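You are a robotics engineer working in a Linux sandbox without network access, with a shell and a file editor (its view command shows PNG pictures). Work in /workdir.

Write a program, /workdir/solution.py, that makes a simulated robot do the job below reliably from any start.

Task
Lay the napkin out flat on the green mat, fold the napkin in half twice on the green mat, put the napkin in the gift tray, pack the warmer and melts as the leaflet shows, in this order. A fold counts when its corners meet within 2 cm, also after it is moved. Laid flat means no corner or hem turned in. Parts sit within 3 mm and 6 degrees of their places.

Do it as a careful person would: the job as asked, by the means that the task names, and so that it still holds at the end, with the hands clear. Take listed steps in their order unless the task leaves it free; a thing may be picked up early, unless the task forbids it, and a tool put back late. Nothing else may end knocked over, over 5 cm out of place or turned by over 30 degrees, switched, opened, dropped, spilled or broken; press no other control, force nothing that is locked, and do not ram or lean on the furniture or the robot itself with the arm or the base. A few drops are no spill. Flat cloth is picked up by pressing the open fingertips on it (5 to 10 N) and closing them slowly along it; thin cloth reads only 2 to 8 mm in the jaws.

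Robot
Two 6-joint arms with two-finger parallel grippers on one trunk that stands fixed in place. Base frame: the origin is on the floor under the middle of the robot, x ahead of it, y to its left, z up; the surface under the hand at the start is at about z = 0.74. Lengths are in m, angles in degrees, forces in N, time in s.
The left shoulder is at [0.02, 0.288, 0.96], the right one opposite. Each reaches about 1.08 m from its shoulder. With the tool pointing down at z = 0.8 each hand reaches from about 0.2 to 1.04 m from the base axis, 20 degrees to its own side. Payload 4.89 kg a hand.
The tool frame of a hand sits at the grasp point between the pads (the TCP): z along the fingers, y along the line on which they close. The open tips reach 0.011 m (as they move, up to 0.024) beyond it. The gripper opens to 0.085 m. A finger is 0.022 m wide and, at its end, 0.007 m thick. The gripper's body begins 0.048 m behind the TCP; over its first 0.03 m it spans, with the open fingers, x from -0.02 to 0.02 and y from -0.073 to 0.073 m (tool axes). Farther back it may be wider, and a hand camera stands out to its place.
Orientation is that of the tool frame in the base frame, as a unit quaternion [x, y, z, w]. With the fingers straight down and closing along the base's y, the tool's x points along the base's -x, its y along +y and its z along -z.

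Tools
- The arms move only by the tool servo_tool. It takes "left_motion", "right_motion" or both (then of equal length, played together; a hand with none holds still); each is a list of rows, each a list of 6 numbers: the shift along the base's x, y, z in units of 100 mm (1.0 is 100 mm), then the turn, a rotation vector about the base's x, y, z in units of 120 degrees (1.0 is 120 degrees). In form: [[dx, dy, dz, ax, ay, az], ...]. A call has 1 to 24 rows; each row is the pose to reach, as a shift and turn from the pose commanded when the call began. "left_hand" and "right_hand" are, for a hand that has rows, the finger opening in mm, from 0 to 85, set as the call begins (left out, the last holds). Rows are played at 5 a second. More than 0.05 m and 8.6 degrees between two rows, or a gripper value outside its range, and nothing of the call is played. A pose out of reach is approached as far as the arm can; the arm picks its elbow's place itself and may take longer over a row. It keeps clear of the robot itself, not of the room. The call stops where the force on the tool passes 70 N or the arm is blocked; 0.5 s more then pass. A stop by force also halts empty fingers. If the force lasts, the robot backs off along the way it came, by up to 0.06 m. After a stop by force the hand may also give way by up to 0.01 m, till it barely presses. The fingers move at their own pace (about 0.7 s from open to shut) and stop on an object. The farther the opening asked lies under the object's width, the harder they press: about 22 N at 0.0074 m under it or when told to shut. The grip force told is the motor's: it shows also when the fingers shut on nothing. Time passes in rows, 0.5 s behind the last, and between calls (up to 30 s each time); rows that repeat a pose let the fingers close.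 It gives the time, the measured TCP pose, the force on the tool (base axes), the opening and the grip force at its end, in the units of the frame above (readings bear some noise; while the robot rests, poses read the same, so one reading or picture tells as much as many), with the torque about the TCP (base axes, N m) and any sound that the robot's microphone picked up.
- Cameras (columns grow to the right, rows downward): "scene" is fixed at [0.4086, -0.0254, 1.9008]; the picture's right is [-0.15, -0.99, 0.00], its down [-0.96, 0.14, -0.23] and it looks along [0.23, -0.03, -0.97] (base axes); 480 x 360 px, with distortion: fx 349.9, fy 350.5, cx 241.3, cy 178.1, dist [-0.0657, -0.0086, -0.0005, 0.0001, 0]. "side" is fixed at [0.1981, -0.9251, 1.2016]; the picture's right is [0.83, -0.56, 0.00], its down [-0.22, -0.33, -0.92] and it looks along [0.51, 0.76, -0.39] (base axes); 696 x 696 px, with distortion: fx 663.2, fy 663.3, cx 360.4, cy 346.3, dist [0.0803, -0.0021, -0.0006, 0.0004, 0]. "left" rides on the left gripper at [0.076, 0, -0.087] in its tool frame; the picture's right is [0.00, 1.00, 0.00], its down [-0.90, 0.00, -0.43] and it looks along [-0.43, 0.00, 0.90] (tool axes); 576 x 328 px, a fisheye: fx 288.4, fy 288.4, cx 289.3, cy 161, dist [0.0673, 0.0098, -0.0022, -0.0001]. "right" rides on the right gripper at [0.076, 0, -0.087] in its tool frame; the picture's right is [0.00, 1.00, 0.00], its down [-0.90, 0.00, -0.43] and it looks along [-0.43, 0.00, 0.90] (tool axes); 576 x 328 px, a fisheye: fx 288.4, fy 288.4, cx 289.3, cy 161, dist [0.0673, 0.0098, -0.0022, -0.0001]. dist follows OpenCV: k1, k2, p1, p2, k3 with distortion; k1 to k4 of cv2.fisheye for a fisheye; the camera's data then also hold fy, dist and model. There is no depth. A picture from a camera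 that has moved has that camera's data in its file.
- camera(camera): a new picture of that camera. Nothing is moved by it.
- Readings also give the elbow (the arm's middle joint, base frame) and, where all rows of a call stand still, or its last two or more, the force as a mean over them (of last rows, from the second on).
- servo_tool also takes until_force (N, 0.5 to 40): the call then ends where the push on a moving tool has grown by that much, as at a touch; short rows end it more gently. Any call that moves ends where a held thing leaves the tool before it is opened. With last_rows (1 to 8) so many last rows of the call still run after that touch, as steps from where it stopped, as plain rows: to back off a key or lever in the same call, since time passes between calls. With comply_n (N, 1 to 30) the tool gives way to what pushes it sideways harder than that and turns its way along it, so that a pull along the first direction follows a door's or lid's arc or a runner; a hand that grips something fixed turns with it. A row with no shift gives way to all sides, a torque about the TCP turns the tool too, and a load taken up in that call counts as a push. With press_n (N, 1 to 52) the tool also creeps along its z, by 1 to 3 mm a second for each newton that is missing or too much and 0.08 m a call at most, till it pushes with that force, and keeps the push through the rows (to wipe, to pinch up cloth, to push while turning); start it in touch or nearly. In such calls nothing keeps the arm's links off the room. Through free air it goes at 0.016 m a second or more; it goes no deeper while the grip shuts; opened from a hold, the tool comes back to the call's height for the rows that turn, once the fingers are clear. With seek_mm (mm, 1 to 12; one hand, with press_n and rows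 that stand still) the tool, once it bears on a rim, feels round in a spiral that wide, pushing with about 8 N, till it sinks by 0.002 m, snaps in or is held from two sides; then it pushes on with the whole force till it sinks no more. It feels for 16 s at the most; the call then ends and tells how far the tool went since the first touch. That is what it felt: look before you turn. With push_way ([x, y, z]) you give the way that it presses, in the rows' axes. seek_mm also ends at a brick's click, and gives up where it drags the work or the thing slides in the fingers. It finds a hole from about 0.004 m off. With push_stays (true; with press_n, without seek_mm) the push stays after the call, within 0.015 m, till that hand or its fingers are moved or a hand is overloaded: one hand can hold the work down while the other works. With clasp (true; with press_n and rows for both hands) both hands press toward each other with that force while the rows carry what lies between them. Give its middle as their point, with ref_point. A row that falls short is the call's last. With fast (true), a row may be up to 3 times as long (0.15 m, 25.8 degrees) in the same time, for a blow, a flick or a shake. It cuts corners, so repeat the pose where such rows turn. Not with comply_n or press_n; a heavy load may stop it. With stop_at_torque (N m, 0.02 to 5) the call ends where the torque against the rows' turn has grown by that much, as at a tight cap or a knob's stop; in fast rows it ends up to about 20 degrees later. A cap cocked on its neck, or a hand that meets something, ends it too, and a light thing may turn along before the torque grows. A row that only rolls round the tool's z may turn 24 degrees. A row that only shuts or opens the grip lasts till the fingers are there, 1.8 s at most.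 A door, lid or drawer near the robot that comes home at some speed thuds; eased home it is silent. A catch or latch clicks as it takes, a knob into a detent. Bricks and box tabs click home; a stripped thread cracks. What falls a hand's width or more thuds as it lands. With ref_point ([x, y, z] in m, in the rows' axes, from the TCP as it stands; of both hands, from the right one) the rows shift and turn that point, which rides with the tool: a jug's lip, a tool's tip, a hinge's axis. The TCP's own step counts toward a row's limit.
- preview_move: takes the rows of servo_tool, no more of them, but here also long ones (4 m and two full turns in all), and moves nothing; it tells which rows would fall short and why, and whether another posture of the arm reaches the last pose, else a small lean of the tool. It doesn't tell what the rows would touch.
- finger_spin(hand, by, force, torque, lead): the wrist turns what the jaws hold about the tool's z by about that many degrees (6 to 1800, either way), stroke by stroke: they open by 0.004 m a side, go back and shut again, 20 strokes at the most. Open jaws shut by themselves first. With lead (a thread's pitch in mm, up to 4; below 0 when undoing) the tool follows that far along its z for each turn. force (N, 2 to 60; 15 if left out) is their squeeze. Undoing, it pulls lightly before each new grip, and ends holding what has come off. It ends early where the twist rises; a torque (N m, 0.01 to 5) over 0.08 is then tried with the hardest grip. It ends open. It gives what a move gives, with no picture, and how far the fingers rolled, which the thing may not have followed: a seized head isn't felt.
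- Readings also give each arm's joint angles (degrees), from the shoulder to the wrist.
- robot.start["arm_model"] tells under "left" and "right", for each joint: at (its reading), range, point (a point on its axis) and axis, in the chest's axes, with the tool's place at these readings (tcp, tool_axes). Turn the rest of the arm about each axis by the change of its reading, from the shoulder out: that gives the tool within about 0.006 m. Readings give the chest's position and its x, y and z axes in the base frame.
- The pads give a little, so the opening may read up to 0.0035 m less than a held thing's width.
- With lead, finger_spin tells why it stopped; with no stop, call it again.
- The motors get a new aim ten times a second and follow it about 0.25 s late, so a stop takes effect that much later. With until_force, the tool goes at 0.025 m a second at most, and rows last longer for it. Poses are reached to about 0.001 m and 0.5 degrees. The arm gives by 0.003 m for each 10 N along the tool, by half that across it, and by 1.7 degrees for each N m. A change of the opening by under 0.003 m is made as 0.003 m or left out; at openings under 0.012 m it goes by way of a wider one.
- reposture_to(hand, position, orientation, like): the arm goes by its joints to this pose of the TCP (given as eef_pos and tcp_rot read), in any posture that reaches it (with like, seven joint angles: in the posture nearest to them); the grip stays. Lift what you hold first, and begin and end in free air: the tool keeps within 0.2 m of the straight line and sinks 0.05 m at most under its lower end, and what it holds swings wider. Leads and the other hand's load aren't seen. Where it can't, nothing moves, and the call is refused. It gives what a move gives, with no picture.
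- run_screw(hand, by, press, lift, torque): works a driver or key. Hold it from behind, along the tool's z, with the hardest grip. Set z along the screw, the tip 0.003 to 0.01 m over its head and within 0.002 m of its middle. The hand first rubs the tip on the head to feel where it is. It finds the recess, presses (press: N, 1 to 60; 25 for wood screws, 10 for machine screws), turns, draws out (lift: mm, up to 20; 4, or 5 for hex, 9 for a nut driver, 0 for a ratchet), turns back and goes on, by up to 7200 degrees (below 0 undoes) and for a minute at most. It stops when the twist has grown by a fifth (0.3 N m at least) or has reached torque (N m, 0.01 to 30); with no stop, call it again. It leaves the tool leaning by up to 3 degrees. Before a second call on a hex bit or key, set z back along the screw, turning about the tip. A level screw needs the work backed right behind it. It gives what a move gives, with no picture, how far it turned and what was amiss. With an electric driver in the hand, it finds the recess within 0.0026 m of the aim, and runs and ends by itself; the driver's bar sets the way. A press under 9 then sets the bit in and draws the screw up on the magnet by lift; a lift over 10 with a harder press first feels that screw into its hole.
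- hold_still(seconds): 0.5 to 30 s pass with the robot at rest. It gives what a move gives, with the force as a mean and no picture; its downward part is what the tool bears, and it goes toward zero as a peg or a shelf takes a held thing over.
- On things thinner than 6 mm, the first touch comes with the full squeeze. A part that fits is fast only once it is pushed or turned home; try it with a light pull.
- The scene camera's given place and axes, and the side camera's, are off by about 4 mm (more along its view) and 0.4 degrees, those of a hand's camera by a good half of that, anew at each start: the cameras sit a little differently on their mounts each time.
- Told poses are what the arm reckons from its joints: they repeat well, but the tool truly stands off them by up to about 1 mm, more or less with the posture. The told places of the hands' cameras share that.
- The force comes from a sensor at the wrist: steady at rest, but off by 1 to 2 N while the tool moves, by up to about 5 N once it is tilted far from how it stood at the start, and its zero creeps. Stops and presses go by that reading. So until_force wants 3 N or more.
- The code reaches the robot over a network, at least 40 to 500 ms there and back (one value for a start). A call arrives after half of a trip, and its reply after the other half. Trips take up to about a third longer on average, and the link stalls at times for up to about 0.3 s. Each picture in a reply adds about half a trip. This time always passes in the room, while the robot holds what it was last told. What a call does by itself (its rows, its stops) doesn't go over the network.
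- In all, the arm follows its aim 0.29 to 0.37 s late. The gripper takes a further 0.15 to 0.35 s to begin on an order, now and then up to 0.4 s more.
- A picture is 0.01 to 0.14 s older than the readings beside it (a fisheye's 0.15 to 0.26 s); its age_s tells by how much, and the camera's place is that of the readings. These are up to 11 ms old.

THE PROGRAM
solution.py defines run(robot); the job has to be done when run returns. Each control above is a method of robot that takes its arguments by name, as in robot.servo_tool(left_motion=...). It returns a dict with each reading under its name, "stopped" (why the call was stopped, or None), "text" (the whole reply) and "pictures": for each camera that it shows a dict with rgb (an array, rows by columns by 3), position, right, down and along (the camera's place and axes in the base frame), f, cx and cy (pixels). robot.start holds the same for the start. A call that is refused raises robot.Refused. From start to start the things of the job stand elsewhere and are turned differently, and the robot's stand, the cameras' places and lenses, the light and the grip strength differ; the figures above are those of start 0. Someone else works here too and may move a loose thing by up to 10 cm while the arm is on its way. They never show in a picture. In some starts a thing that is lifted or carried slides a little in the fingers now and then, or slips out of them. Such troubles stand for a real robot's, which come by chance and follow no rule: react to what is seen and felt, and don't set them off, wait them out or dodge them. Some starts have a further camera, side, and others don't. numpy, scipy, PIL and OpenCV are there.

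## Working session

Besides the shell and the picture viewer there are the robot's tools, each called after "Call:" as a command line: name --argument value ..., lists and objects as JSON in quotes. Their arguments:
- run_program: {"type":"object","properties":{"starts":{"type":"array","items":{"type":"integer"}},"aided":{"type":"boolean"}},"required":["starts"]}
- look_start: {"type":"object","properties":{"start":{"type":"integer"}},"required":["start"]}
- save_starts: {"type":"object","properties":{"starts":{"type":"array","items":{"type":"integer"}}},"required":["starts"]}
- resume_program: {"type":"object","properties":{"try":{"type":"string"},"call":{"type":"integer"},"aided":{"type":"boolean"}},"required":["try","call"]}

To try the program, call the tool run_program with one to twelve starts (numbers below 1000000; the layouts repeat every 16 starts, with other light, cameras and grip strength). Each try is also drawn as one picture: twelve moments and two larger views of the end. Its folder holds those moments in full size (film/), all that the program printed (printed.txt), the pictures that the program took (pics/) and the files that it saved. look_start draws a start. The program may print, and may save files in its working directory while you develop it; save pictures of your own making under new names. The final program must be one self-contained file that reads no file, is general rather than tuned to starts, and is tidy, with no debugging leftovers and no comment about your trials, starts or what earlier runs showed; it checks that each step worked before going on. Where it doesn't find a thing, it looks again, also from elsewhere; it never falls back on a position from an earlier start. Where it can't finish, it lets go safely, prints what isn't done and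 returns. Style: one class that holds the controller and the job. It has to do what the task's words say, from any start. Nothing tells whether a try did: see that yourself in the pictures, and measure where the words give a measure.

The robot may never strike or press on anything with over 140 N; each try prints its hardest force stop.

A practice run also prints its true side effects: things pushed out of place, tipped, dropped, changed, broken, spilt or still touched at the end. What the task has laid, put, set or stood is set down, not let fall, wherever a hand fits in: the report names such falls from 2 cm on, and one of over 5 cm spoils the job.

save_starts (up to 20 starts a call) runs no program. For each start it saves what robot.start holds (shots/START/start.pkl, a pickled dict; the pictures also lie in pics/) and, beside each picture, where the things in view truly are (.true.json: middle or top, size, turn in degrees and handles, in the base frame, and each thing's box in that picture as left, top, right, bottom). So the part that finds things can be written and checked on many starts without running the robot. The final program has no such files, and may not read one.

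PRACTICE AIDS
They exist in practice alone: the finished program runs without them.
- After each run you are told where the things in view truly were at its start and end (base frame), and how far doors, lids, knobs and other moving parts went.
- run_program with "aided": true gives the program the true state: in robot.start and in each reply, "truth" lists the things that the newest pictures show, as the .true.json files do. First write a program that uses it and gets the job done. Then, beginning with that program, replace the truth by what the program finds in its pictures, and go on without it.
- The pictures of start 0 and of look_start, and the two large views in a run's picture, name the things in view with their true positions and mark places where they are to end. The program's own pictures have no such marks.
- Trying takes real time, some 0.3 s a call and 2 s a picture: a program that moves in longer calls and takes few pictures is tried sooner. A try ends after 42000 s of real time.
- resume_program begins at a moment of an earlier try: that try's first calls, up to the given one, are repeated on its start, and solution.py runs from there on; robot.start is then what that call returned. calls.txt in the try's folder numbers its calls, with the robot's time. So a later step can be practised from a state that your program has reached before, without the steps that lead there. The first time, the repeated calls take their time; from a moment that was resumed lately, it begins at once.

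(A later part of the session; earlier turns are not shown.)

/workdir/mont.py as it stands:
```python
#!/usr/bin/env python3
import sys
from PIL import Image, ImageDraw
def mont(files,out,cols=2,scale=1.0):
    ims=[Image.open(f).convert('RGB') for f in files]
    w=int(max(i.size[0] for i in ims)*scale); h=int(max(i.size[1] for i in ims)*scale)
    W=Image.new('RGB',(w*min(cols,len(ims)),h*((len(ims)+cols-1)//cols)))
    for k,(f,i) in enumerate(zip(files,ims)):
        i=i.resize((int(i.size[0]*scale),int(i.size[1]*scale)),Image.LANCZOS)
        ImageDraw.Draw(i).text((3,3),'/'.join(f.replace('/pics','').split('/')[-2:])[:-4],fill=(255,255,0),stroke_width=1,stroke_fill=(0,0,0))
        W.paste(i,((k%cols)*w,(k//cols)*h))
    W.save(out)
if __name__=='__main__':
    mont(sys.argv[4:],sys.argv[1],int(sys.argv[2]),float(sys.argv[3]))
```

```bash
cd /workdir && cat src/d_cloth.py src/x_common.py src/z_dev.py src/run4.py src/run5.py; cat mk.sh lg.sh
```

```text
    # ------------------------------------------------------------------ handling the napkin

    PRESS_OFF, EDGE2, INSET = True, False, 0.027

    def on_mat(self, x, y):
        return self.mat + (x, y)

    def park(self, hand):
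        return self.aim(hand, self.on_mat(-0.12, 0.27) if hand == "left" else self.on_mat(-0.17, -0.44), 1.0)

    def survey(self):
        """Look down on the whole mat with the left hand, the right one out of the way."""
        self.go({"left": [self.raised("left", 0.86), self.aim("left", self.on_mat(-0.11, 0.02), 1.17)],
                 "right": [self.raised("right", 0.86), self.park("right")]}, grip=dict.fromkeys(HANDS, 85))
        return self.see_cloth(self.look("left"))

    def right_view(self):
        """Look at the near half of the mat with the right hand, while the left one holds the napkin."""
        self.go({"right": [self.raised("right", 0.86), self.aim("right", self.on_mat(-0.19, -0.12), 1.02, 30)]},
                grip={"right": 85})
        return self.see_cloth(self.look("right"))

    def pinch_pose(self, hand, xy, up, yaw, pitch=0.0):
        """Fingertips level over xy; to reach, the hand leans along its heading and turns outward."""
        out = heading(xy - ARM_AXIS[hand])
        for share in np.linspace(0.0, 1.0, 10):
            way = yaw + share * wrap(out - yaw, 180)
            for more in np.arange(0, 14 + 20 * share, 2):
                slant = pitch + more * np.sign(unit(way) @ unit(out))
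                pose = self.placed(xy, TABLE + up + 0.011 * abs(np.sin(np.radians(slant))), way, slant * unit(way), TIP)
                if self.reaches(hand, pose + (0, 0, 0.07, 0, 0, 0)):
                    return pose
        return pose

    def awkward(self, hand, xy, inward):
        """From 0 up: how badly a hand gets at a place, for its reach and for the leaflet."""
        pose = self.pinch_pose(hand, xy, 0.0, inward)
        by_leaflet = xy[0] > self.mat[0] + 0.17 and xy[1] < self.mat[1] - 0.1
        return abs(wrap(pose[3] - inward, 180)) / 30 + norm(pose[4:]) / 40 + 2 * by_leaflet

    def hover(self, spots, opening, turn=0.0, pitch=0.0):
        """Open the jaws over spots of the napkin. spots: hand -> (xy, way in which the cloth will leave).

        turn is how far the hands will have to turn afterwards.
        """
        poses = {}
        for hand, (xy, inward) in spots.items():
            facing = self.facing(hand, xy)
            options = [facing + wrap(inward + flip - facing) for flip in (0, 180)]
            yaw = min(options, key=lambda yaw: max(abs(yaw - facing), abs(yaw + turn - facing), 160))
            poses[hand] = [self.raised(hand, 0.85), self.pinch_pose(hand, xy, 0.075, yaw, pitch)]
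        self.go(poses, grip=dict.fromkeys(spots, opening))

    def nip(self, spots, pitch=0.0, press=True):
        """From hovering, set the open fingertips on the spots and shut them. Returns the hands that got nothing."""
        yaws = {hand: self.pose(hand)[3] + wrap(inward - self.pose(hand)[3], 180) for hand, (_, inward) in spots.items()}
        self.go({hand: self.pinch_pose(hand, xy, 0.005 if press else 0.009, yaws[hand], pitch)
                 for hand, (xy, _) in spots.items()}, speed=0.15)
        if press:
            self.bear_down(spots, 6)
            self.stay(spots, grip=0, press_n=6)
        else:
            self.stay(spots, grip=0)
        for hand, (_, inward) in spots.items():
            self.twist[hand] = inward - self.pose(hand)[3]
        return [hand for hand in spots if not self.holds(hand)]

    def pinch(self, targets, inset, turn=0.0, corner=True):
        """Pinch the napkin up at points of its outline. targets: hand -> (point, way into the napkin)."""
        for deeper in (0.0, 0.008):
            spots = {hand: (point + inset * unit(inward), inward) for hand, (point, inward) in targets.items()}
            self.hover(spots, 38, turn)
            for hand, (point, inward) in targets.items():
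                cloth = self.see_cloth(self.look(hand))
                near = np.zeros((0, 2)) if cloth is None else cloth["outline"][norm(cloth["outline"] - point) < 0.028]
                if len(near) < 8:
                    return False
                point = near[np.argmin(near @ unit(inward) if corner else norm(near - point))]
                spots[hand] = (point + (inset + deeper) * unit(inward), inward)
            targets = {hand: targets[hand] for hand in self.nip(spots)}
            if not targets:
                return True
            self.let_go(targets)
        return False

    def bear_down(self, hands, force):
        for _ in range(4):
            self.stay(hands, 3, press_n=force)
            if all(self.now[hand + "_ft_force"][2] > 0.7 * force for hand in hands):
                break

    def holds(self, hand):
        return 0.0003 < self.width(hand) < 0.018

    def holding(self, hand, xy, up, inward, pitch=0.0):
        """A pose with the fingertips `up` over xy and the held cloth leaving them along inward."""
        now = self.pose(hand)[3]
        yaw = now + wrap(inward - self.twist[hand] - now)
        z = TABLE + up + 0.011 * abs(np.sin(np.radians(pitch)))
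        return self.aim(hand, xy, z, yaw, pitch * unit(inward), TIP)

    def abreast(self, middle, up, way, span, pitch=0.0, splay=45):
        """Poses for both hands on one edge of the napkin, which lies square to way."""
        side = 1 if -135 < wrap(way) <= 45 else -1
        return {hand: self.holding(hand, middle + sign * span / 2 * unit(way + 90), up, way - sign * splay, pitch)
                for hand, sign in (("left", side), ("right", -side))}

    def carry(self, stations, speed=0.22):
        """Take the napkin through stations; tells whether the hands still hold it."""
        stopped = self.go({hand: [station[hand] for station in stations] for hand in stations[0]}, speed=speed)
        return not stopped and all(self.holds(hand) for hand in stations[0])

    def grip_point(self, hand):
        pose = self.pose(hand)
        return pose[:3] + self.attitude(pose).apply([0.0, 0.0, TIP])

    def grip_middle(self):
        return (self.grip_point("left")[:2] + self.grip_point("right")[:2]) / 2

    def span(self):
        return norm(self.grip_point("left")[:2] - self.grip_point("right")[:2])

    def tension(self):
        across = unit(heading(self.grip_point("left") - self.grip_point("right")))
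        return (np.array(self.now["right_ft_force"]) - self.now["left_ft_force"])[:2] @ across / 2

    def tauten(self, station, span, most, step):
        """Move the hands apart until the cloth between them pulls. station: span -> poses. Returns the span then."""
        while self.tension() < 0.8 and span < most:
            span = min(span + step, most)
            if not self.carry([station(span)]):
                return None
        return span

    def let_go(self, hands, opening=36, flatten=False):
        if flatten:
            self.bear_down(hands, 3)
            self.stay(hands, grip=opening, press_n=3)
        else:
            self.stay(hands, grip=opening)
        self.go({hand: self.raised(hand, 0.85) for hand in hands})

    def abandon(self):
        """Lay whatever is still held down on the mat."""
        lifted = [hand for hand in HANDS if self.holds(hand) and self.pose(hand)[2] > TABLE + 0.08]
        others = [hand for hand in HANDS if hand not in lifted]
        if others:
            self.let_go(others)
        if lifted:
            poses = {hand: self.pose(hand) for hand in lifted}
            middle = np.mean([pose[:2] for pose in poses.values()], 0)
            if others:
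                self.go({others[0]: [self.raised(others[0], 0.9), self.park(others[0])]})
            self.go({hand: [self.raised(hand, TABLE + 0.4)]
                     + [self.aim(hand, pose[:2] - middle + self.on_mat(x, 0.02), TABLE + up, pose[3])
                        for x, up in ((-0.18, 0.4), (0.08, 0.04))] for hand, pose in poses.items()})
            self.let_go(lifted)

    # ------------------------------------------------------------------ spreading the napkin

    def trail(self, cloth, tip):
        """Hang the napkin by a tip in front of the table and draw it back over the edge.

        Its lowest corner is wiped out straight and ends nearest to the robot.
        """
        inward, fill = self.inward_at(cloth, tip)
        facing = self.facing("left", self.mat)
        yaw = facing + wrap(inward - facing)
        turn = min((wrap(-160 - inward) + more for more in (-360, 0, 360)),
                   key=lambda turn: min(max(abs(yaw + flip - facing), abs(yaw + flip + turn - facing), 160)
                                        for flip in (-180, 0, 180)) + abs(turn) / 1000)
        self.note("tip", cloth, [tip])
        if not self.pinch({"left": (tip, inward)}, 0.027 if fill > 0.2 else 0.034, turn):
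            return False
        yaw = self.pose("left")[3]

        def at(xy, up, share=1.0):
            return {"left": self.aim("left", xy, TABLE + up, yaw + share * turn, ahead=TIP)}

        brink = self.on_mat(-0.35, -0.1)
        return (self.carry([at(tip + 0.04 * unit(inward), 0.15, 0.0), at(self.on_mat(-0.1, -0.04), 0.47, 0.0)])
                and self.carry([at(brink, 0.47), at(brink, 0.21)])
                and self.carry([at(self.on_mat(-0.15, -0.08), 0.2), at(self.on_mat(0.11, 0.04), 0.09),
                                at(self.on_mat(0.23, 0.12), 0.015)]))

    def open_up(self, cloth, avoid):
        """From any heap to a napkin that lies roughly square."""
        def bluntness(point):
            inward, fill = self.inward_at(cloth, point)
            return fill + 0.1 * self.awkward("left", point, inward) + 0.3 * sum(norm(point - old) < 0.04 for old in avoid)

        tip = min(cloth["outline"][::4], key=bluntness)
        avoid.append(tip)
        for _ in range(4):
            if not self.trail(cloth, tip):
                return False
            cloth, grip = self.right_view(), self.grip_point("left")[:2]
            if cloth is None:
                return False
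            tip = cloth["outline"][np.argmax(norm(cloth["outline"] - grip))]
            self.note(f"trail L={norm(tip - grip):.3f}", cloth, [tip])
            if norm(tip - grip) > 0.4:
                break
            self.let_go(["left"])
            self.go({"right": self.park("right")})
        else:
            return False

        ring = cloth["outline"][np.abs(norm(cloth["outline"] - tip) - 0.095) < 0.002]
        hem = ring[np.argmin(ring @ unit(heading(grip - tip) + 90))]
        if not self.pinch({"right": (hem, self.inward_at(cloth, hem, 0.03)[0])}, 0.015, corner=False):
            return False
        span = self.span() - 0.005

        def at(x, up):
            return self.abreast(self.on_mat(x, span / 2 - 0.14), up, 0, span, splay=80)

        if not (self.carry([{hand: self.raised(hand, 0.9) for hand in HANDS}, at(-0.1, 0.31)])
                and self.carry([at(-0.34, 0.31), at(-0.34, 0.19)])
                and self.carry([at(-0.17, 0.18), at(0.07, 0.04), at(0.11, 0.012)])):
            return False
        line = heading(self.grip_point("left") - self.grip_point("right"))
        self.let_go(["right"])
        cloth, grip = self.right_view(), self.grip_point("left")[:2]
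        if cloth is None:
            return False
        tip = cloth["outline"][np.argmax(cloth["outline"] @ unit(line + 90))]
        self.note(f"corner d={norm(tip - grip):.3f}", cloth, [tip])
        return (0.22 < norm(tip - grip) < 0.35 and self.pinch({"right": (tip, self.inward_at(cloth, tip)[0])}, self.INSET)
                and self.lay(0, min(self.span(), 0.275)))

    def lay(self, way, span):
        """With two neighbouring corners held, hang the napkin and lay it out along x."""
        high = self.on_mat(-0.03, 0.0)
        if not self.carry([{hand: self.raised(hand, 0.86) for hand in HANDS}, self.abreast(high, 0.34, way, span)]):
            return False
        span = self.tauten(lambda wide: self.abreast(high, 0.34, way, wide), span, NAPKIN + 0.003 - 1.41 * self.INSET, 0.007)
        if span is None:
            return False
        self.note(f"hang span {span:.3f}", side=True)
        pitch = 0 if self.PRESS_OFF else 22

        def at(x, up, pitch=0.0):
            return self.abreast(self.on_mat(x, 0.0 if way else 0.02), up, way, span, pitch)

        if way:
            laid = (self.carry([at(-0.34, 0.34), at(-0.34, 0.24)])
                    and self.carry([at(-0.15, 0.22), at(0.075, 0.05), at(0.115, 0.008)]))
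        else:
            laid = (self.carry([at(0.17, 0.315)])
                    and self.carry([at(0.15, 0.29), at(0.06, 0.245), at(-0.15, 0.04, pitch), at(-0.172, 0.006, pitch)]))
        if laid:
            self.let_go(HANDS, 38, self.PRESS_OFF and max(norm(self.pose(hand)[4:]) for hand in HANDS) < 6)
        return laid

    @staticmethod
    def hem_targets(corners, first):
        """Which hand takes which end of the hem that runs from the corner `first` to the next one."""
        one, other = corners[first]["tip"], corners[(first + 1) % 4]["tip"]
        way = heading(other - one) + 90
        ends = [(one, way - 45), (other, way + 45)]
        return dict(zip(HANDS, ends[::-1] if first in (1, 2) else ends))

    def spread(self):
        """Lay the napkin out flat. Returns how it lies then, or None."""
        avoid, tried = [], []
        for _ in range(12):
            cloth = self.survey()
            if cloth is None:
                return None
            corners, (sides, stray) = self.corners(cloth), self.measure(cloth)
            self.note("flat %d " % self.is_flat(cloth) + " ".join("%.1f" % c["flaw"] for c in corners)
                      + f" {np.round(sides * 1000).astype(int)} {stray:.3f}", cloth, [c["tip"] for c in corners])
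            if self.is_flat(cloth):
                return cloth
            if self.now["clock"] > 300:
                return None

            def doubt(first):
                targets = self.hem_targets(corners, first).items()
                return (min(corners[first]["flaw"], 2) + min(corners[(first + 1) % 4]["flaw"], 2)
                        + abs(sides[first] - NAPKIN) / 0.02 + 0.7 * tried.count(first) + 0.3 * (first > 0)
                        + sum(self.awkward(hand, point + 0.03 * unit(inward), inward) for hand, (point, inward) in targets))

            first = min(range(4), key=doubt)
            if cloth["area"] > 0.062 and sides[first] > 0.24 and len(tried) < (5 if cloth["area"] > 0.09 else 3):
                tried.append(first)
                self.w("hem", first, [round(doubt(k), 1) for k in range(4)])
                done = (self.pinch(self.hem_targets(corners, first), self.INSET, 90 * (first % 2))
                        and self.lay(180 * (first in (1, 2)), min(self.span(), 0.29)))
            else:
                tried = []
                done = self.open_up(cloth, avoid)
            if not done:
                self.note("abandon")
                self.abandon()
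        return None

    # ------------------------------------------------------------------ folding the napkin

    def close_tips(self, hand, corners):
        """The tips of corners again, from the hand that hovers by them."""
        seen = self.see_cloth(self.look(hand))
        near = [seen and self.corner_near(seen, corner["tip"], corner["inward"], 0.025) for corner in corners]
        return np.array([corner["tip"] for corner in near]) if all(near) else None

    def fold(self, cloth, second):
        """Pinch both ends of the middle line, let the halves hang together and draw them down on the mat."""
        corners = self.corners(cloth)
        way, pitch, goal = (0, 8, self.on_mat(0.02, -0.03)) if second else (-90, 0, self.on_mat(-0.025, -0.095))
        hems = dict(zip(HANDS, [[corners[k] for k in hem] for hem in (((3, 0), (1, 2)) if second else ((2, 3), (0, 1)))]))
        tips = {hand: np.array([corner["tip"] for corner in hem]) for hand, hem in hems.items()}

        def spots():
            left, right = tips["left"].mean(0), tips["right"].mean(0)
            line = heading(tips["left"][1] - tips["left"][0]) + 90 if second else heading(right - left)
            length = (right - left) @ unit(line)
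            return {"left": (left + 0.02 * unit(line), line),
                    "right": (left + (length - (0.014 if second else 0.02)) * unit(line), line + 180)}

        self.hover(spots(), 44 if second else 38, pitch=pitch)
        tips = {hand: self.close_tips(hand, hems[hand]) for hand in HANDS}
        self.w("tips", [None if t is None else np.round((t - self.mat) * 1000).tolist() for t in tips.values()])
        if any(pair is None for pair in tips.values()) or self.nip(spots(), pitch):
            return False
        start, span = self.grip_middle(), self.span() + (0.0 if second else 0.004)

        def at(origin, along, up, wide=None):
            return self.abreast(origin + along * unit(way), up, way, wide or span, pitch, splay=90)

        back = -0.33 if second and self.EDGE2 else -0.23
        if not self.carry([at(start, 0.0, 0.06, self.span()), at(start, 0.0, 0.19), at(goal, back, 0.19)], 0.15):
            return False
        span = self.tauten(lambda wide: at(goal, back, 0.19, wide), span, span + (0.008 if second else 0.016), 0.004)
        if span is None:
            return False
        self.note(f"hang {span:.3f}", side=True)
        touchdown = [at(goal, -0.22, 0.16), at(goal, -0.14, 0.135)]
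        if second and self.EDGE2:
            touchdown = [at(goal, back, 0.115), at(goal, -0.14, 0.11)]
        if not self.carry([*touchdown, at(goal, -0.09, 0.1), at(goal, 0.0, 0.016 if second else 0.011)], 0.14):
            return False
        self.stay(HANDS, grip=24)
        self.carry([at(goal, 0.0, 0.1)] if second else [at(goal, 0.04, 0.009), at(goal, 0.045, 0.09)], 0.12)
        return True

    def stow(self, cloth):
        """Take the folded napkin by its last fold and draw it over the tray's rim into the bay."""
        ends = self.corners(cloth)[:1:-1]
        tips = [corner["tip"] for corner in ends]

        def spots():
            line = heading(tips[1] - tips[0])
            back = 0.015 * unit(line - 90)
            return {"left": (tips[0] + back + 0.019 * unit(line), line), "right": (tips[1] + back - 0.015 * unit(line), line + 180)}

        self.hover(spots(), 50, pitch=8)
        close = [self.close_tips(hand, [corner]) for hand, corner in zip(HANDS, ends)]
        if any(tip is None for tip in close):
            return False
        tips = [tip[0] for tip in close]
        self.w("tips", np.round((np.array(tips) - self.mat) * 1000).tolist())
        if norm(tips[0] - tips[1]) < 0.15 or self.nip(spots(), 8, press=False):
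            return False
        start, span, bay = self.grip_middle(), self.span(), self.on_mat(-0.113, -0.357)

        def at(origin, along, up):
            return self.abreast(origin + (along, 0.0), up, 0, span, 8, splay=90)

        if not self.carry([at(start, -0.04, 0.08), at(start, -0.1, 0.22), at(bay, -0.16, 0.22)], 0.16):
            return False
        self.note("hang", side=True)
        if not self.carry([at(bay, -0.16, 0.165), at(bay, -0.05, 0.14), at(bay, 0.03, 0.075), at(bay, 0.066, 0.034)], 0.12):
            return False
        self.let_go(HANDS, 24)
        return True

def reach(w): return 0.0245-0.057*(0.9954-np.sqrt(1-(w/114-0.096)**2))
def tn(c,text,cam='scene'):
    c.look(cam); c.note(text)
def tc(c): return np.array(c.true('napkin')['own_corners'])[:,:2]
def pair(c,mid,up,line,span,pitch,lean=(0,0),ahead=TIP,yaws=None):
    """hands on a line that runs from the left hand to the right one"""
    out={}
    for h,s,way,p in (('left',-1,line,pitch[0]),('right',1,line+180,pitch[1])):
        now=c.pose(h)[3] if yaws is None else yaws[h]
        out[h]=c.aim(h,mid+s*span/2*unit(line),TABLE+up+0.011*abs(np.sin(np.radians(p))),now+wrap(way-now,180),p*unit(way)+lean,ahead)
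    return out
def shift(c,v,dz=0.0,**k):
    row=[[*(v*10).tolist(),dz*10,0,0,0]]
    return c.call('servo_tool',left_motion=row,right_motion=row,**k)
def scoop(c,a,b,inward,deep,gap,tilt,pitch,yaws,force=4,steps=1):
    """a, b: points of the fold for left and right; inward: way into the cloth"""
    line=heading(b-a); span=norm(b-a); w=(deep+gap)*1000; u=unit(inward); mid=(a+b)/2+(deep-gap)/2*u
    c.go({h:[c.raised(h,0.84),p] for h,p in pair(c,mid,0.05,line,span,pitch,tilt*u,yaws=yaws).items()},grip=dict.fromkeys(HANDS,w))
    c.go(pair(c,mid,0.005,line,span,pitch,tilt*u),0.15); c.bear_down(HANDS,force); c.shots()
    if steps>1:
        shift(c,u*(w-16)/2000,left_hand=16.0,right_hand=16.0,press_n=force); w=16; c.shots()
    shift(c,u*(w/2000-0.002),left_hand=0.0,right_hand=0.0,press_n=force); c.shots(); c.note('scooped')


import time, json, os
class Dev(GiftPacker):
    def __init__(self, robot):
        super().__init__(robot); self.t0=time.time(); self.k=0; self.truth=robot.start.get('truth'); self.logf=open('log.txt','w'); self.released=None; self.npic=0
    def w(self,*a): print(f"[{time.time()-self.t0:.0f}s c{self.now['clock']}]",*a,file=self.logf,flush=True)
    def call(self,name,**a):
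        r=super().call(name,**a); n=self.now
        self.w('  ',name,{k:(len(v) if k.endswith('motion') else v) for k,v in a.items()},'STOP '+str(r) if r else '',*[f"|{h[0]} {np.round(self.pose(h),4).tolist()[:3]}{np.round(self.pose(h)[3:]).tolist()} F{n[h+'_ft_force']} w{n[h+'_width']} g{n[h+'_grasp_force']}" for h in HANDS if h+'_motion' in a])
        known=('clock','left','right','chest')
        for line in n['text'].split('\n'):
            if not line.startswith(known): self.w('      TEXT',line[:300])
        return r
    def look(self,camera):
        r=self.robot.camera(camera=camera); self.truth=r.get('truth') or self.truth; self.npic+=1
        self.w('   look',camera,self.npic); self.pic=self.unmasked(camera,r['pictures'][camera])
        with open('truth.txt','a') as f: print(json.dumps({'cam':camera,'n':self.npic,'pos':list(self.pic['position']),'truth':r.get('truth'),'mat':None if self.mat is None else list(self.mat),**{h:[list(self.pose(h)),self.width(h)] for h in HANDS}}),file=f)
        return self.pic
    def shots(self,hands=HANDS):
        for h in hands: self.look(h)
    def true(self,name):
        for t in self.truth or []:
            if t['name']==name and 'top' not in t: return t
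    def note(self,text,cloth=None,marks=(),side=False):
        if side:
            try: self.look('side')
            except Exception: pass
        n=self.true('napkin'); self.k+=1
        self.w(f'N{self.k}',text,'' if cloth is None else f"area {cloth['area']:.4f}",'' if not n else f"TRUE open {n['lies_open']} top {n['top_z']} "+str(np.round((np.array(n['own_corners'])-[*self.mat,TABLE])*1000).astype(int).tolist()))
        if cloth is not None:
            im=cloth['rgb'].astype(np.uint8).copy(); o=cloth['xy'][0,0]
            px=lambda p:(int((p[1]-o[1])/CELL),int((p[0]-o[0])/CELL))
            for p in marks: cv2.circle(im,px(p),7,(0,0,255),2)
            if n:
                for p in n['own_corners']: cv2.circle(im,px(p),3,(0,255,255),-1)
            im=np.ascontiguousarray(im[::-1,::-1][50:,40:]); cv2.putText(im,text[:30],(3,50),0,0.7,(255,255,255),2)
            cv2.imwrite(f'n{self.k:02d}.png',im[...,::-1])

def run(robot):
    c=Dev(robot)
    c.mat=c.find_mat([c.unmasked(k,robot.start['pictures'][k]) for k in ('scene','left')])
    j=int(os.getcwd().split('start')[-1]) if 'start' in os.getcwd() else 0
    c.PRESS_OFF=j%2==0; c.EDGE2=j//2%2==1
    c.w('mat',c.mat,'VAR press',c.PRESS_OFF,'edge2',c.EDGE2,os.getcwd())
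    cloth=c.spread()
    if cloth is None: return
    for step in (0,1,2):
        for attempt in range(2):
            ok=c.fold(cloth,step==1) if step<2 else c.stow(cloth)
            if ok: break
            c.note('FAILED',side=True); c.shots(); c.abandon(); cloth=c.survey()
            if not (c.is_folded(cloth,step) if step else c.is_flat(cloth)): return
        if step<2:
            cloth=c.survey(); sides,stray=c.measure(cloth); c.note(f'fold{step+1} {c.is_folded(cloth,step+1)} {np.round(sides*1000).astype(int)} {stray:.3f}',cloth)
            if cloth['area']>0.075/(step+1): return
    c.go({'left':c.park('left'),'right':c.aim('right',c.on_mat(-0.14,-0.355),0.98)},grip={'right':85}); c.look('right'); c.note('end')

def run(robot):
    c=Dev(robot)
    c.mat=np.array([0.648,0.148]); Y={'left':-90,'right':90}; P=(0,18); DEEP=0.028
    cloth=c.see_cloth(c.look('left')); c.note('fold1',cloth); K=np.array([k['tip'] for k in c.corners(cloth)])
    u=unit(heading(K[1]-K[0]))
    scoop(c,K[0]+0.016*u,K[1]-0.018*u,heading(u)+90,DEEP,0.008,4,P,Y,5)
    F,span,line=c.grip_middle(),c.span(),heading(u); G=F+(K[3]-K[0])-2*DEEP*unit(line+90)
    at=lambda share,up,ln=0.0: pair(c,F+share*(G-F),up,line,span,P,(ln,0))
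    c.carry([at(0.04,0.03),at(0.25,0.08),at(0.5,0.1)],0.12); c.shots(); c.note('apex')
    if min(c.width(h) for h in HANDS)<0.0005: return
    c.carry([at(0.75,0.075,-10),at(0.93,0.035,-20),at(1,0.012,-20)],0.12); c.shots(); c.note('down')
    c.stay(HANDS,grip=16); c.carry([at(1.08,0.011,-10),at(1.17,0.01,0),at(1.19,0.04,0)],0.08); c.shots(); c.note('released')
    w=12; s=G+(DEEP-0.05+w/2000,0)
    c.go({h:[p,q] for (h,p),q in zip(pair(c,s,0.04,line,span,P).items(),pair(c,s,0.007,line,span,P).values())},0.15,grip=dict.fromkeys(HANDS,w)); c.bear_down(HANDS,4)
    for n in (26,40,54):
        shift(c,np.array([(n-w)/2000,0]),reach(n)-reach(w),left_hand=float(n),right_hand=float(n),press_n=4); w=n
    c.shots(); c.note('wiped')
    cloth=c.survey(); c.note('fold2',cloth); K=np.array([k['tip'] for k in c.corners(cloth)])
    u=unit(heading(K[1]-K[0]))
    scoop(c,K[0]+0.018*u,K[1]-0.018*u,heading(u)+90,0.028,0.008,5,P,Y)
    start,span,line=c.grip_middle(),c.span(),heading(u); bay=c.on_mat(-0.113,-0.357)
    at=lambda o,al,up,ln=-90: pair(c,o-(al,0),up,ln,span,P)
    c.carry([at(start,-0.03,0.08,line),at(start,-0.08,0.22),at(bay,-0.15,0.22)],0.16); c.note('hang',side=True)
    c.carry([at(bay,-0.14,0.175),at(bay,-0.05,0.14),at(bay,0.02,0.075),at(bay,0.06,0.034)],0.12)
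    c.let_go(HANDS,24)
    c.go({'left':c.park('left'),'right':c.aim('right',c.on_mat(-0.14,-0.355),0.98)},grip={'right':85}); c.look('right'); c.note('end')
#!/bin/sh
cd /workdir; cat src/a_head.py src/b_motion.py src/c_cloth_vision.py src/d_cloth.py src/z_dev.py src/x_common.py src/$1.py > solution.py; python3 -c "import ast;ast.parse(open('solution.py').read())"
#!/bin/sh
# lg.sh RUN : compact log
sed -E "s/servo_tool //; s/'(left|right)_motion': /\1/g; s/'(left|right)_hand': /g/g; s/'//g; s/, /,/g; s/\.0([],])/\1/g; s/ +/ /g" $1/log.txt | grep -v ' look ' | cut -c1-${2:-230}
```

```bash
cd /workdir && ls runs | tail -5; ls runs/016*/pics | tail -40; ./lg.sh runs/016* 260 | tail -70
```

```text
012_start8
013_start8
014_start8
015_start8
016_start8
075_left.json
075_left.png
081_left.json
081_left.png
082_right.json
082_right.png
085_left.json
085_left.png
086_right.json
086_right.png
088_left.json
088_left.png
089_right.json
089_right.png
092_left.json
092_left.png
093_right.json
093_right.png
096_left.json
096_left.png
097_right.json
097_right.png
106_left.json
106_left.png
107_right.json
107_right.png
109_left.json
109_left.png
115_left.json
115_left.png
116_right.json
116_right.png
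118_left.json
118_left.png
119_right.json
119_right.png
122_side.json
122_side.png
128_right.json
128_right.png
[2s c112.4] N1 fold1 area 0.0576 TRUE open 0.5 top 0.753 [[-188,52,4],[144,52,1],[142,59,1],[-188,56,5]]
[9s c116.3] {left13,g36.00000000000001,right13,g36.00000000000001} |l [0.4659,0.1836,0.8129][-89,4,0] F[-0.1,-0.1,0] w0.0365 g0.0 |r [0.468,0.0461,0.8161][91,4,18] F[-0.6,0.1,-0.5] w0.0361 g0.0
[17s c117.8] {left3,right3} |l [0.4657,0.1839,0.7676][-89,4,-0] F[-0.7,-0.7,0.9] w0.0365 g0.1 |r [0.468,0.0451,0.7698][91,4,18] F[-0.3,0.4,-0.3] w0.0361 g0.0
[30s c119.3] {press_n: 5,left3,right3} |l [0.4656,0.184,0.7649][-89,4,-0] F[0.1,-0.3,1] w0.0365 g0.1 |r [0.4684,0.0466,0.7664][91,4,18] F[-0.9,-1.4,4.3] w0.0361 g0.4
[47s c120.8] {press_n: 5,left3,right3} |l [0.4654,0.1839,0.7643][-89,4,-0] F[-0.4,0.3,4.6] w0.0365 g0.4 |r [0.4684,0.0466,0.7664][91,4,18] F[-0.8,-1.2,4.1] w0.0361 g0.6
[87s c123.3] {left1,right1,g0,g0,press_n: 5} |l [0.4821,0.1838,0.7654][-89,4,-0] F[-2.8,-0.3,13.9] w0.0023 g33.9 |r [0.4846,0.0463,0.7663][91,3,18] F[-2.5,-0.4,5.4] w0.0015 g33.8
[101s c123.3] N2 scooped TRUE open 0.47 top 0.76 [[-165,49,9],[144,52,1],[142,59,1],[-165,50,7]]
[140s c126.7] {left9,right9} |l [0.619,0.1861,0.8606][-89,0,-0] F[-0.7,-0.7,-0.5] w0.0023 g33.7 |r [0.6224,0.0487,0.8636][91,-0,18] F[-0.4,0.7,-0.5] w0.0015 g33.4
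[151s c126.7] N3 apex TRUE open 0.33 top 0.853 [[-29,51,104],[144,52,1],[142,59,1],[-30,52,102]]
[192s c130.1] {left9,right9} |l [0.7641,0.1868,0.7737][-89,-20,0] F[-0.9,-1.1,0.2] w0.0023 g33.2 |r [0.7662,0.0498,0.7758][91,-20,18] F[-0.3,0.2,-0.2] w0.0015 g33.8
[205s c130.1] N4 down TRUE open 0.26 top 0.766 [[110,53,18],[148,51,1],[146,59,1],[109,53,17]]
[224s c132.3] {left1,g16,right1,g16.0} |l [0.7641,0.1868,0.7739][-89,-20,0] F[-1.2,-0.9,-0.3] w0.0163 g0.1 |r [0.7661,0.0498,0.7758][91,-21,18] F[0.1,-0.1,-0.2] w0.0156 g0.1
[242s c134.4] {left6,right6} |l [0.8086,0.1878,0.8028][-89,-0,-0] F[-0.8,0.3,-0.3] w0.0163 g0.1 |r [0.8109,0.0503,0.8055][91,-0,18] F[-0.4,0.2,-0.7] w0.0156 g0.1
[246s c134.4] N5 released TRUE open 0.27 top 0.759 [[126,50,4],[149,51,1],[147,58,1],[133,52,15]]
[254s c137] {left5,g12,right5,g12.0} |l [0.7394,0.1881,0.7701][-89,0,-0] F[-0.1,0.3,0.5] w0.0125 g0.1 |r [0.7426,0.0504,0.7725][91,-0,18] F[-0.2,0.1,-0.3] w0.0118 g0.0
[267s c138.5] {press_n: 4,left3,right3} |l [0.7395,0.1879,0.7672][-89,0,-0] F[-0.7,0.1,4.8] w0.0125 g0.0 |r [0.7431,0.0523,0.7678][91,-0,18] F[-0.4,-0.3,2.5] w0.0118 g0.0
[281s c140] {press_n: 4,left3,right3} |l [0.7395,0.1879,0.7673][-89,0,-0] F[-0.5,0.2,3.4] w0.0125 g0.1 |r [0.7432,0.0523,0.7678][91,-0,18] F[-0.9,-0.5,3.9] w0.0118 g0.0
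[299s c141.8] {left1,right1,g26,g26,press_n: 4} |l [0.7471,0.1871,0.7668][-89,0,-0] F[-1.2,-0.5,3.4] w0.0258 g0.0 |r [0.7492,0.0527,0.7673][91,-0,18] F[-0.5,0.2,4.3] w0.0255 g0.0
[321s c143.6] {left1,right1,g40,g40,press_n: 4} |l [0.7534,0.1876,0.7655][-89,0,0] F[-1.4,-0.1,3.8] w0.0399 g0.0 |r [0.7564,0.0523,0.7658][91,-0,18] F[-1.4,-0.1,4.2] w0.0407 g0.2
[339s c145.3] {left1,right1,g54,g54,press_n: 4} |l [0.7607,0.1874,0.7631][-89,0,0] F[-1.2,-0.6,2] w0.054 g1.2 |r [0.7632,0.0527,0.7635][91,-0,18] F[-1.6,-0.2,3.8] w0.054 g0.2
[346s c145.3] N6 wiped TRUE open 0.27 top 0.756 [[131,58,7],[157,54,0],[156,61,3],[151,56,4]]
[361s c149.9] {left15,g85,right15,g85.0} |l [0.5381,0.168,1.1687][0,0,0] F[0.2,-0.5,-0.3] w0.0851 g0.1 |r [0.4783,-0.2921,0.9981][-0,0,0] F[-0.6,-0.4,-0.2] w0.0847 g0.1
[363s c149.9] N7 fold2 area 0.0292 TRUE open 0.27 top 0.756 [[132,58,5],[157,54,1],[155,61,1],[146,56,12]]
[371s c154] {left14,g36.00000000000001,right14,g36.00000000000001} |l [0.6402,0.1806,0.8127][-86,5,1] F[0.2,0.1,0.7] w0.0361 g0.0 |r [0.6501,0.046,0.8153][94,4,18] F[-0.7,0.1,-0.2] w0.0361 g0.0
[380s c155.5] {left3,right3} |l [0.6398,0.1811,0.7685][-86,5,0] F[0.1,0.4,0.4] w0.0361 g0.0 |r [0.6499,0.0458,0.7703][94,4,18] F[-0.4,0.9,-0.3] w0.0361 g0.0
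[395s c157] {press_n: 4,left3,right3} |l [0.6409,0.181,0.7648][-86,5,0] F[-0.2,-0.4,2.1] w0.0361 g0.0 |r [0.6506,0.047,0.7668][94,4,18] F[-0.1,0.4,2.3] w0.0361 g0.0
[412s c158.5] {press_n: 4,left3,right3} |l [0.6409,0.181,0.7648][-86,5,-0] F[-0.1,-0.5,3.6] w0.0361 g0.1 |r [0.6507,0.047,0.7667][94,4,18] F[-0.4,0.7,4.6] w0.0361 g0.4
[450s c160.9] {left1,right1,g0,g0,press_n: 4} |l [0.6569,0.1816,0.7661][-86,5,-0] F[-1.1,-1.3,4.7] w0.011 g33.9 |r [0.6668,0.0482,0.7672][94,4,18] F[-1.3,1.5,4] w0.0065 g33.7
[466s c160.9] N8 scooped TRUE open 0.24 top 0.764 [[136,56,4],[160,51,1],[158,58,1],[149,53,12]]
[555s c166.3] {left19,right19} |l [0.6845,-0.1457,0.9806][-90,-0,0] F[0,-1.5,-0.1] w0.0106 g34.1 |r [0.6844,-0.2789,0.9836][90,-0,18] F[-0.3,1.4,-0.8] w0.0061 g33.3
[561s c166.3] N9 hang TRUE open 0.06 top 0.978 [[51,-281,94],[32,-306,53],[40,-287,62],[53,-288,80]]
[618s c170.4] {left14,right14} |l [0.4752,-0.1458,0.7973][-90,0,0] F[0.2,-1.3,-0.4] w0.0106 g33.6 |r [0.4755,-0.2792,0.7995][90,0,18] F[-0.3,1.5,-0.3] w0.0061 g33.6
[637s c171.9] {left1,g24,right1,g24.0} |l [0.4752,-0.1459,0.7971][-90,-0,0] F[-0.3,0.2,-0.3] w0.0239 g0.0 |r [0.4755,-0.2791,0.7995][90,0,18] F[-0.3,0.1,-0.1] w0.0239 g0.1
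[647s c173.2] {left2,right2} |l [0.4755,-0.1454,0.8497][-90,0,0] F[-0.5,-0.4,-0.2] w0.0239 g0.0 |r [0.4757,-0.2791,0.85][90,0,18] F[-0.5,0.2,-0.9] w0.0239 g0.0
[654s c176.9] {left14,right14,g85.0} |l [0.5277,0.4183,0.9997][0,-0,-0] F[-0.8,-0.4,0.1] w0.0239 g0.0 |r [0.5077,-0.2071,0.9801][-0,0,0] F[-0.7,0,-0.6] w0.0851 g0.2
[657s c176.9] N10 end TRUE open 0.26 top 0.777 [[-46,-279,25],[-12,-297,19],[-20,-283,19],[-36,-285,30]]
```

```bash
cd /workdir && P=runs/016_start8/pics; python3 mont.py v/a.png 3 1.2 $P/075_left.png $P/109_left.png $P/115_left.png $P/116_right.png $P/118_left.png $P/119_right.png $P/128_right.png && python3 - <<'E'
import cv2
im=cv2.imread('/workdir/runs/016_start8/pics/122_side.png'); print(im.shape)
cv2.imwrite('/workdir/v/b.png',cv2.resize(im[200:550,200:600],None,fx=2.5,fy=2.5,interpolation=cv2.INTER_CUBIC))
E
```

```text
(696, 696, 3)
```

View /workdir/v/a.png

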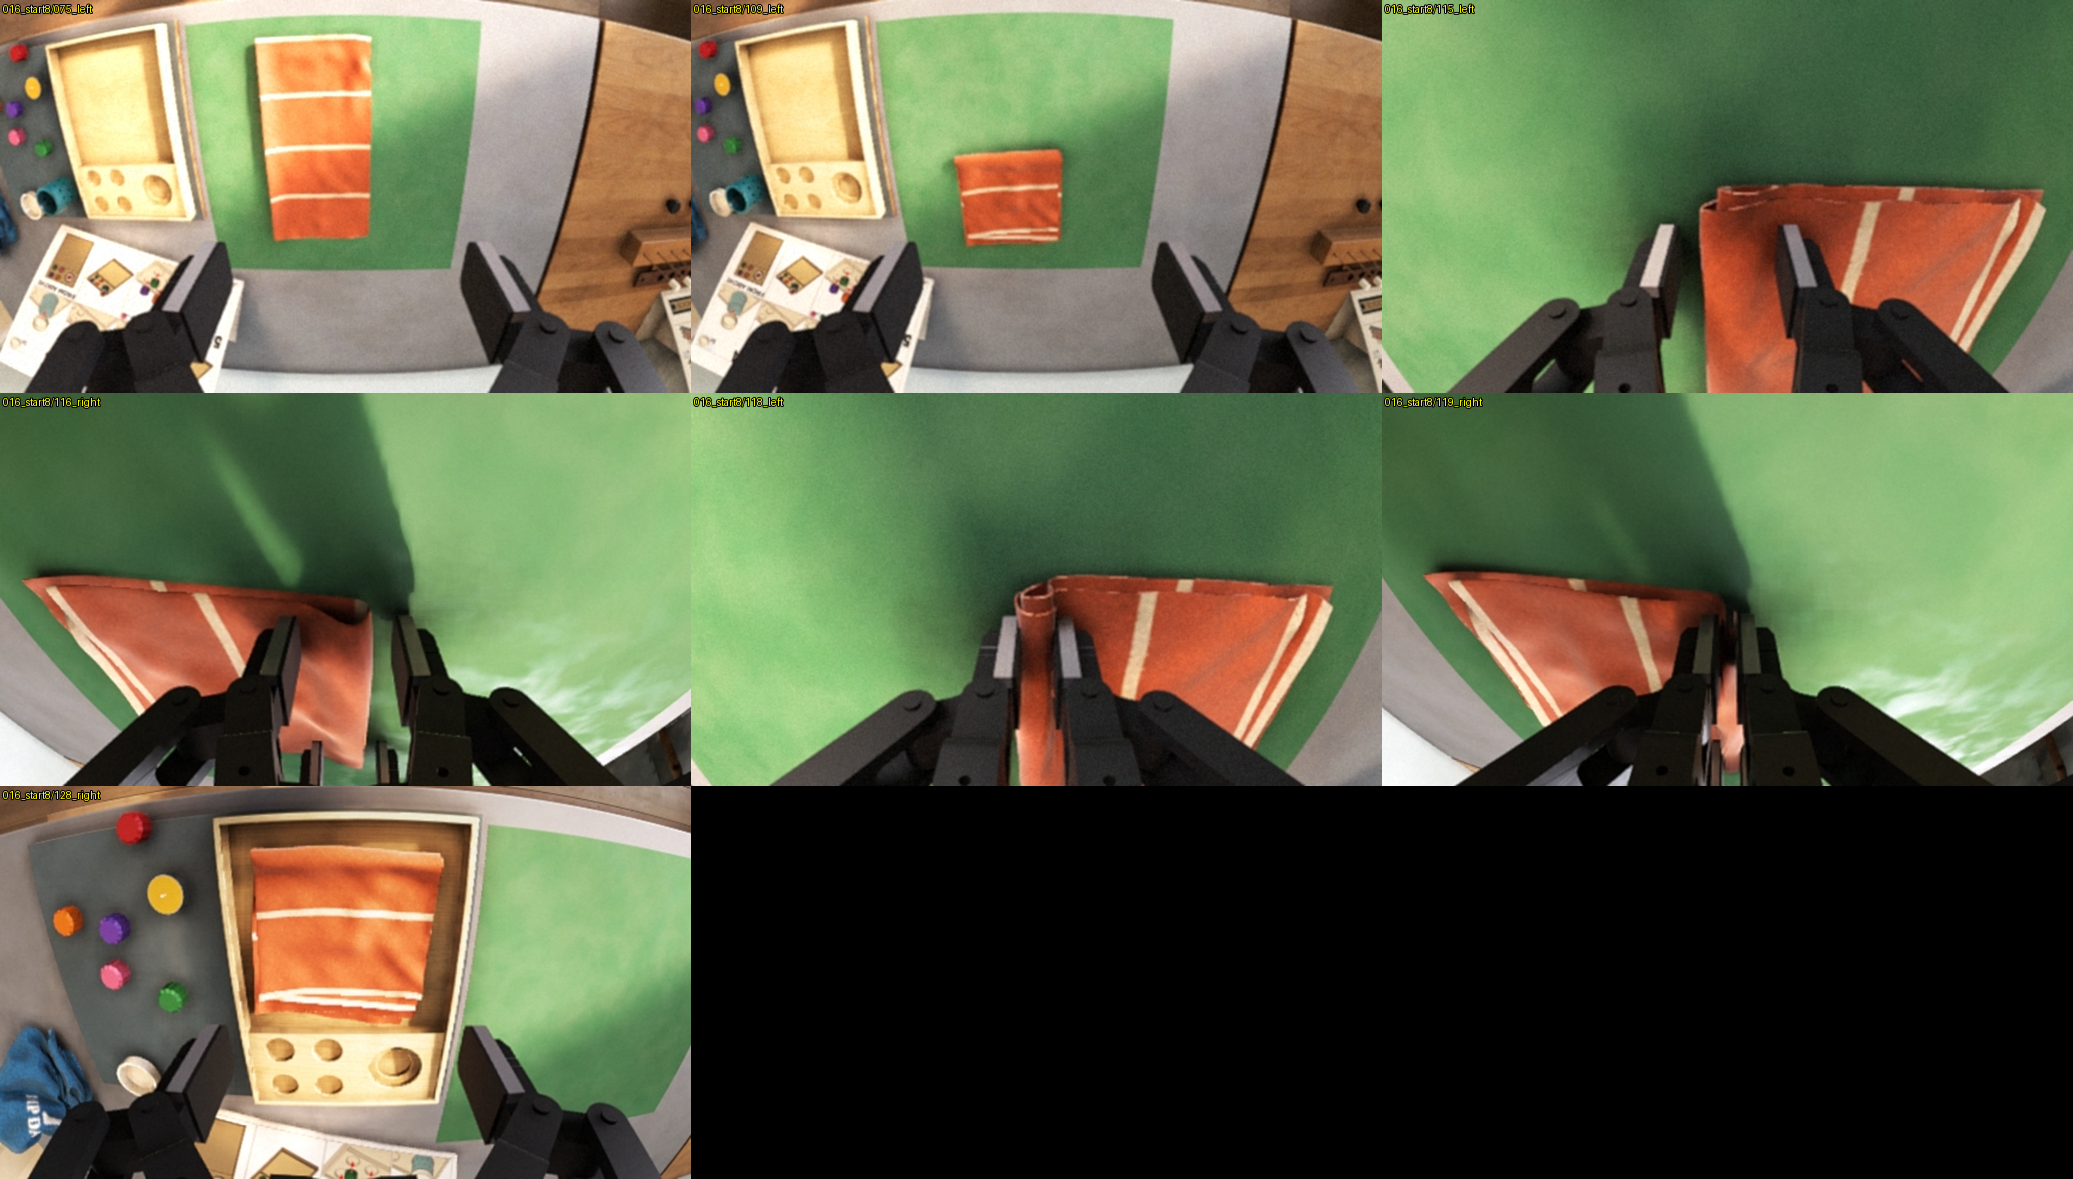

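View /workdir/v/b.png

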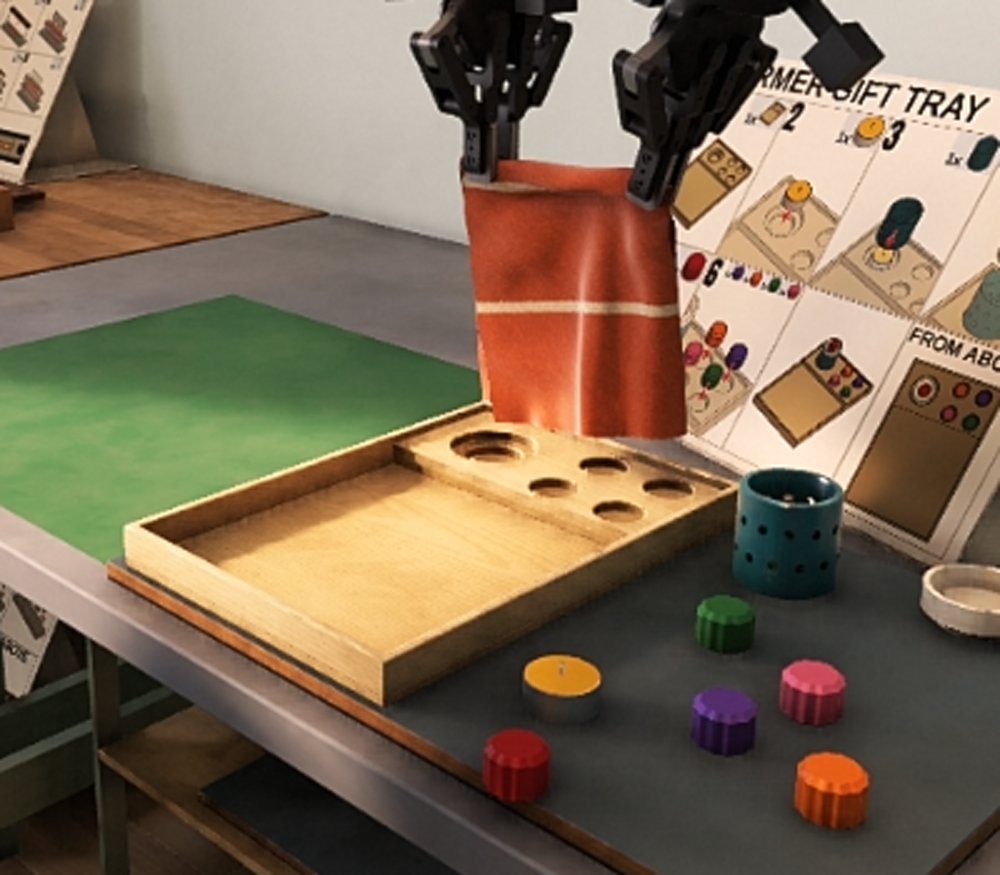

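```bash
cd /workdir && for r in runs/011_start*; do echo $r $(grep -m1 VAR $r/log.txt | cut -c1-70); grep -E ' N[0-9]+ (flat 1|fold1|hang 0)' $r/log.txt | sed -E 's/^\[[0-9]+s //; s/area.*top [0-9.]+//; s/TRUE.*top [0-9.]+//; s/, /,/g' | head -3; done
```

```text
runs/011_start0 [0s c0.0] mat [0.698 0.092] VAR press True edge2 False /workdir/runs/0
runs/011_start1 [0s c0.0] mat [0.794 0.148] VAR press False edge2 False /workdir/runs/
c318.8] N20 flat 1 0.7 0.2 0.7 0.7 [321 318 309 332] 0.013  [[135,159,18],[-186,138,1],[-174,-183,7],[134,-154,1]]
c340.2] N21 hang 0.305   [[131,167,41],[-196,129,39],[-198,125,43],[121,141,39]]
c350.0] N22 fold1 True [165 336 164 341] 0.008  [[132,52,27],[-197,50,7],[-198,46,1],[116,48,10]]
runs/011_start10 [0s c0.0] mat [0.748 0.148] VAR press True edge2 True /workdir/runs/01
c78.0] N6 flat 1 0.3 0.3 0.2 0.3 [314 326 330 317] 0.008  [[-187,-147,1],[141,-130,4],[112,200,10],[-207,170,1]]
c92.7] N7 hang 0.302   [[-187,127,40],[139,123,35],[144,146,40],[-186,139,40]]
c102.1] N8 fold1 True [153 339 162 329] 0.008  [[-187,50,4],[145,49,1],[143,51,11],[-188,54,4]]
runs/011_start11 [0s c0.0] mat [0.742 0.148] VAR press False edge2 True /workdir/runs/0
runs/011_start2 [0s c0.0] mat [0.75 0.146] VAR press True edge2 True /workdir/runs/01
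c269.3] N17 flat 1 0.2 0.4 0.5 0.3 [327 324 315 323] 0.011  [[-177,-183,1],[151,-155,1],[137,163,9],[-188,146,1]]
c286.0] N18 hang 0.289   [[-190,143,37],[135,113,40],[149,118,49],[-182,140,32]]
c295.3] N19 fold1 True [164 333 157 330] 0.011  [[-182,49,5],[146,27,1],[159,22,5],[-174,58,4]]
runs/011_start3 [0s c0.0] mat [0.648 0.092] VAR press False edge2 True /workdir/runs/0
c125.2] N8 flat 1 0.2 0.2 0.3 0.4 [318 333 331 323] 0.008  [[-195,175,1],[-180,-145,2],[151,-146,4],[130,187,1]]
c144.4] N9 hang 0.299   [[-194,127,39],[-185,126,35],[146,127,34],[134,133,34]]
c154.6] N10 fold1 True [162 342 162 339] 0.007  [[-194,54,2],[-187,52,1],[147,50,1],[134,57,1]]
runs/011_start4 [0s c0.0] mat [0.75 0.3 ] VAR press True edge2 False /workdir/runs/011
c198.6] N10 flat 1 0.3 0.2 0.2 0.6 [335 327 320 324] 0.013  [[137,-161,1],[-193,-164,1],[-186,172,1],[139,160,9]]
c218.9] N11 hang 0.299   [[140,137,32],[-189,159,37],[-189,166,36],[140,137,34]]
c230.4] N12 fold1 True [170 330 167 332] 0.006  [[143,54,3],[-193,54,1],[-190,59,2],[144,56,8]]
runs/011_start5 [0s c0.0] mat [0.796 0.246] VAR press False edge2 False /workdir/runs/
c207.0] N14 flat 1 0.1 0.4 0.2 0.2 [335 311 320 327] 0.009  [[-190,163,3],[-170,-172,19],[142,-163,1],[141,161,3]]
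runs/011_start6 [0s c0.0] mat [0.74 0.3 ] VAR press True edge2 True /workdir/runs/011_
c180.1] N12 flat 1 0.5 0.1 0.2 0.3 [314 315 328 320] 0.014  [[129,-157,4],[127,170,12],[-201,174,10],[-194,-141,3]]
c202.5] N13 hang 0.306   [[151,126,39],[144,152,40],[-187,163,41],[-176,137,37]]
c212.2] N14 fold1 True [162 332 161 333] 0.007  [[157,48,1],[148,46,13],[-185,57,10],[-180,56,3]]
runs/011_start7 [0s c0.0] mat [0.696 0.148] VAR press False edge2 True /workdir/runs/0
c130.2] N8 flat 1 0.4 0.2 0.4 0.4 [334 338 331 322] 0.009  [[136,166,5],[166,-158,8],[-165,-195,1],[-187,140,1]]
c144.1] N9 hang 0.300   [[138,133,33],[133,127,36],[-196,142,36],[-191,145,37]]
c154.1] N10 fold1 True [167 344 167 330] 0.009  [[135,55,3],[133,47,1],[-204,39,1],[-196,48,1]]
runs/011_start8 [0s c0.0] mat [0.646 0.15 ] VAR press True edge2 False /workdir/runs/0
c81.9] N6 flat 1 0.4 0.5 0.6 0.3 [318 321 327 321] 0.009  [[-195,-131,1],[130,-133,2],[125,196,1],[-198,194,1]]
c101.9] N7 hang 0.296   [[-186,128,37],[143,126,37],[142,136,34],[-187,140,36]]
c112.4] N8 fold1 True [165 339 165 327] 0.006  [[-186,50,4],[146,50,1],[144,57,1],[-186,54,5]]
runs/011_start9 [0s c0.0] mat [0.804 0.254] VAR press False edge2 False /workdir/runs/
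c235.5] N16 flat 1 0.5 0.4 0.5 0.3 [330 327 316 314] 0.011  [[-180,155,17],[-190,-172,1],[141,-164,1],[139,155,1]]
c251.9] N17 hang 0.283   [[-179,163,41],[-181,148,40],[139,130,42],[137,126,48]]
c261.6] N18 fold1 True [158 327 156 329] 0.011  [[-178,54,19],[-188,53,7],[144,43,7],[145,34,2]]
```

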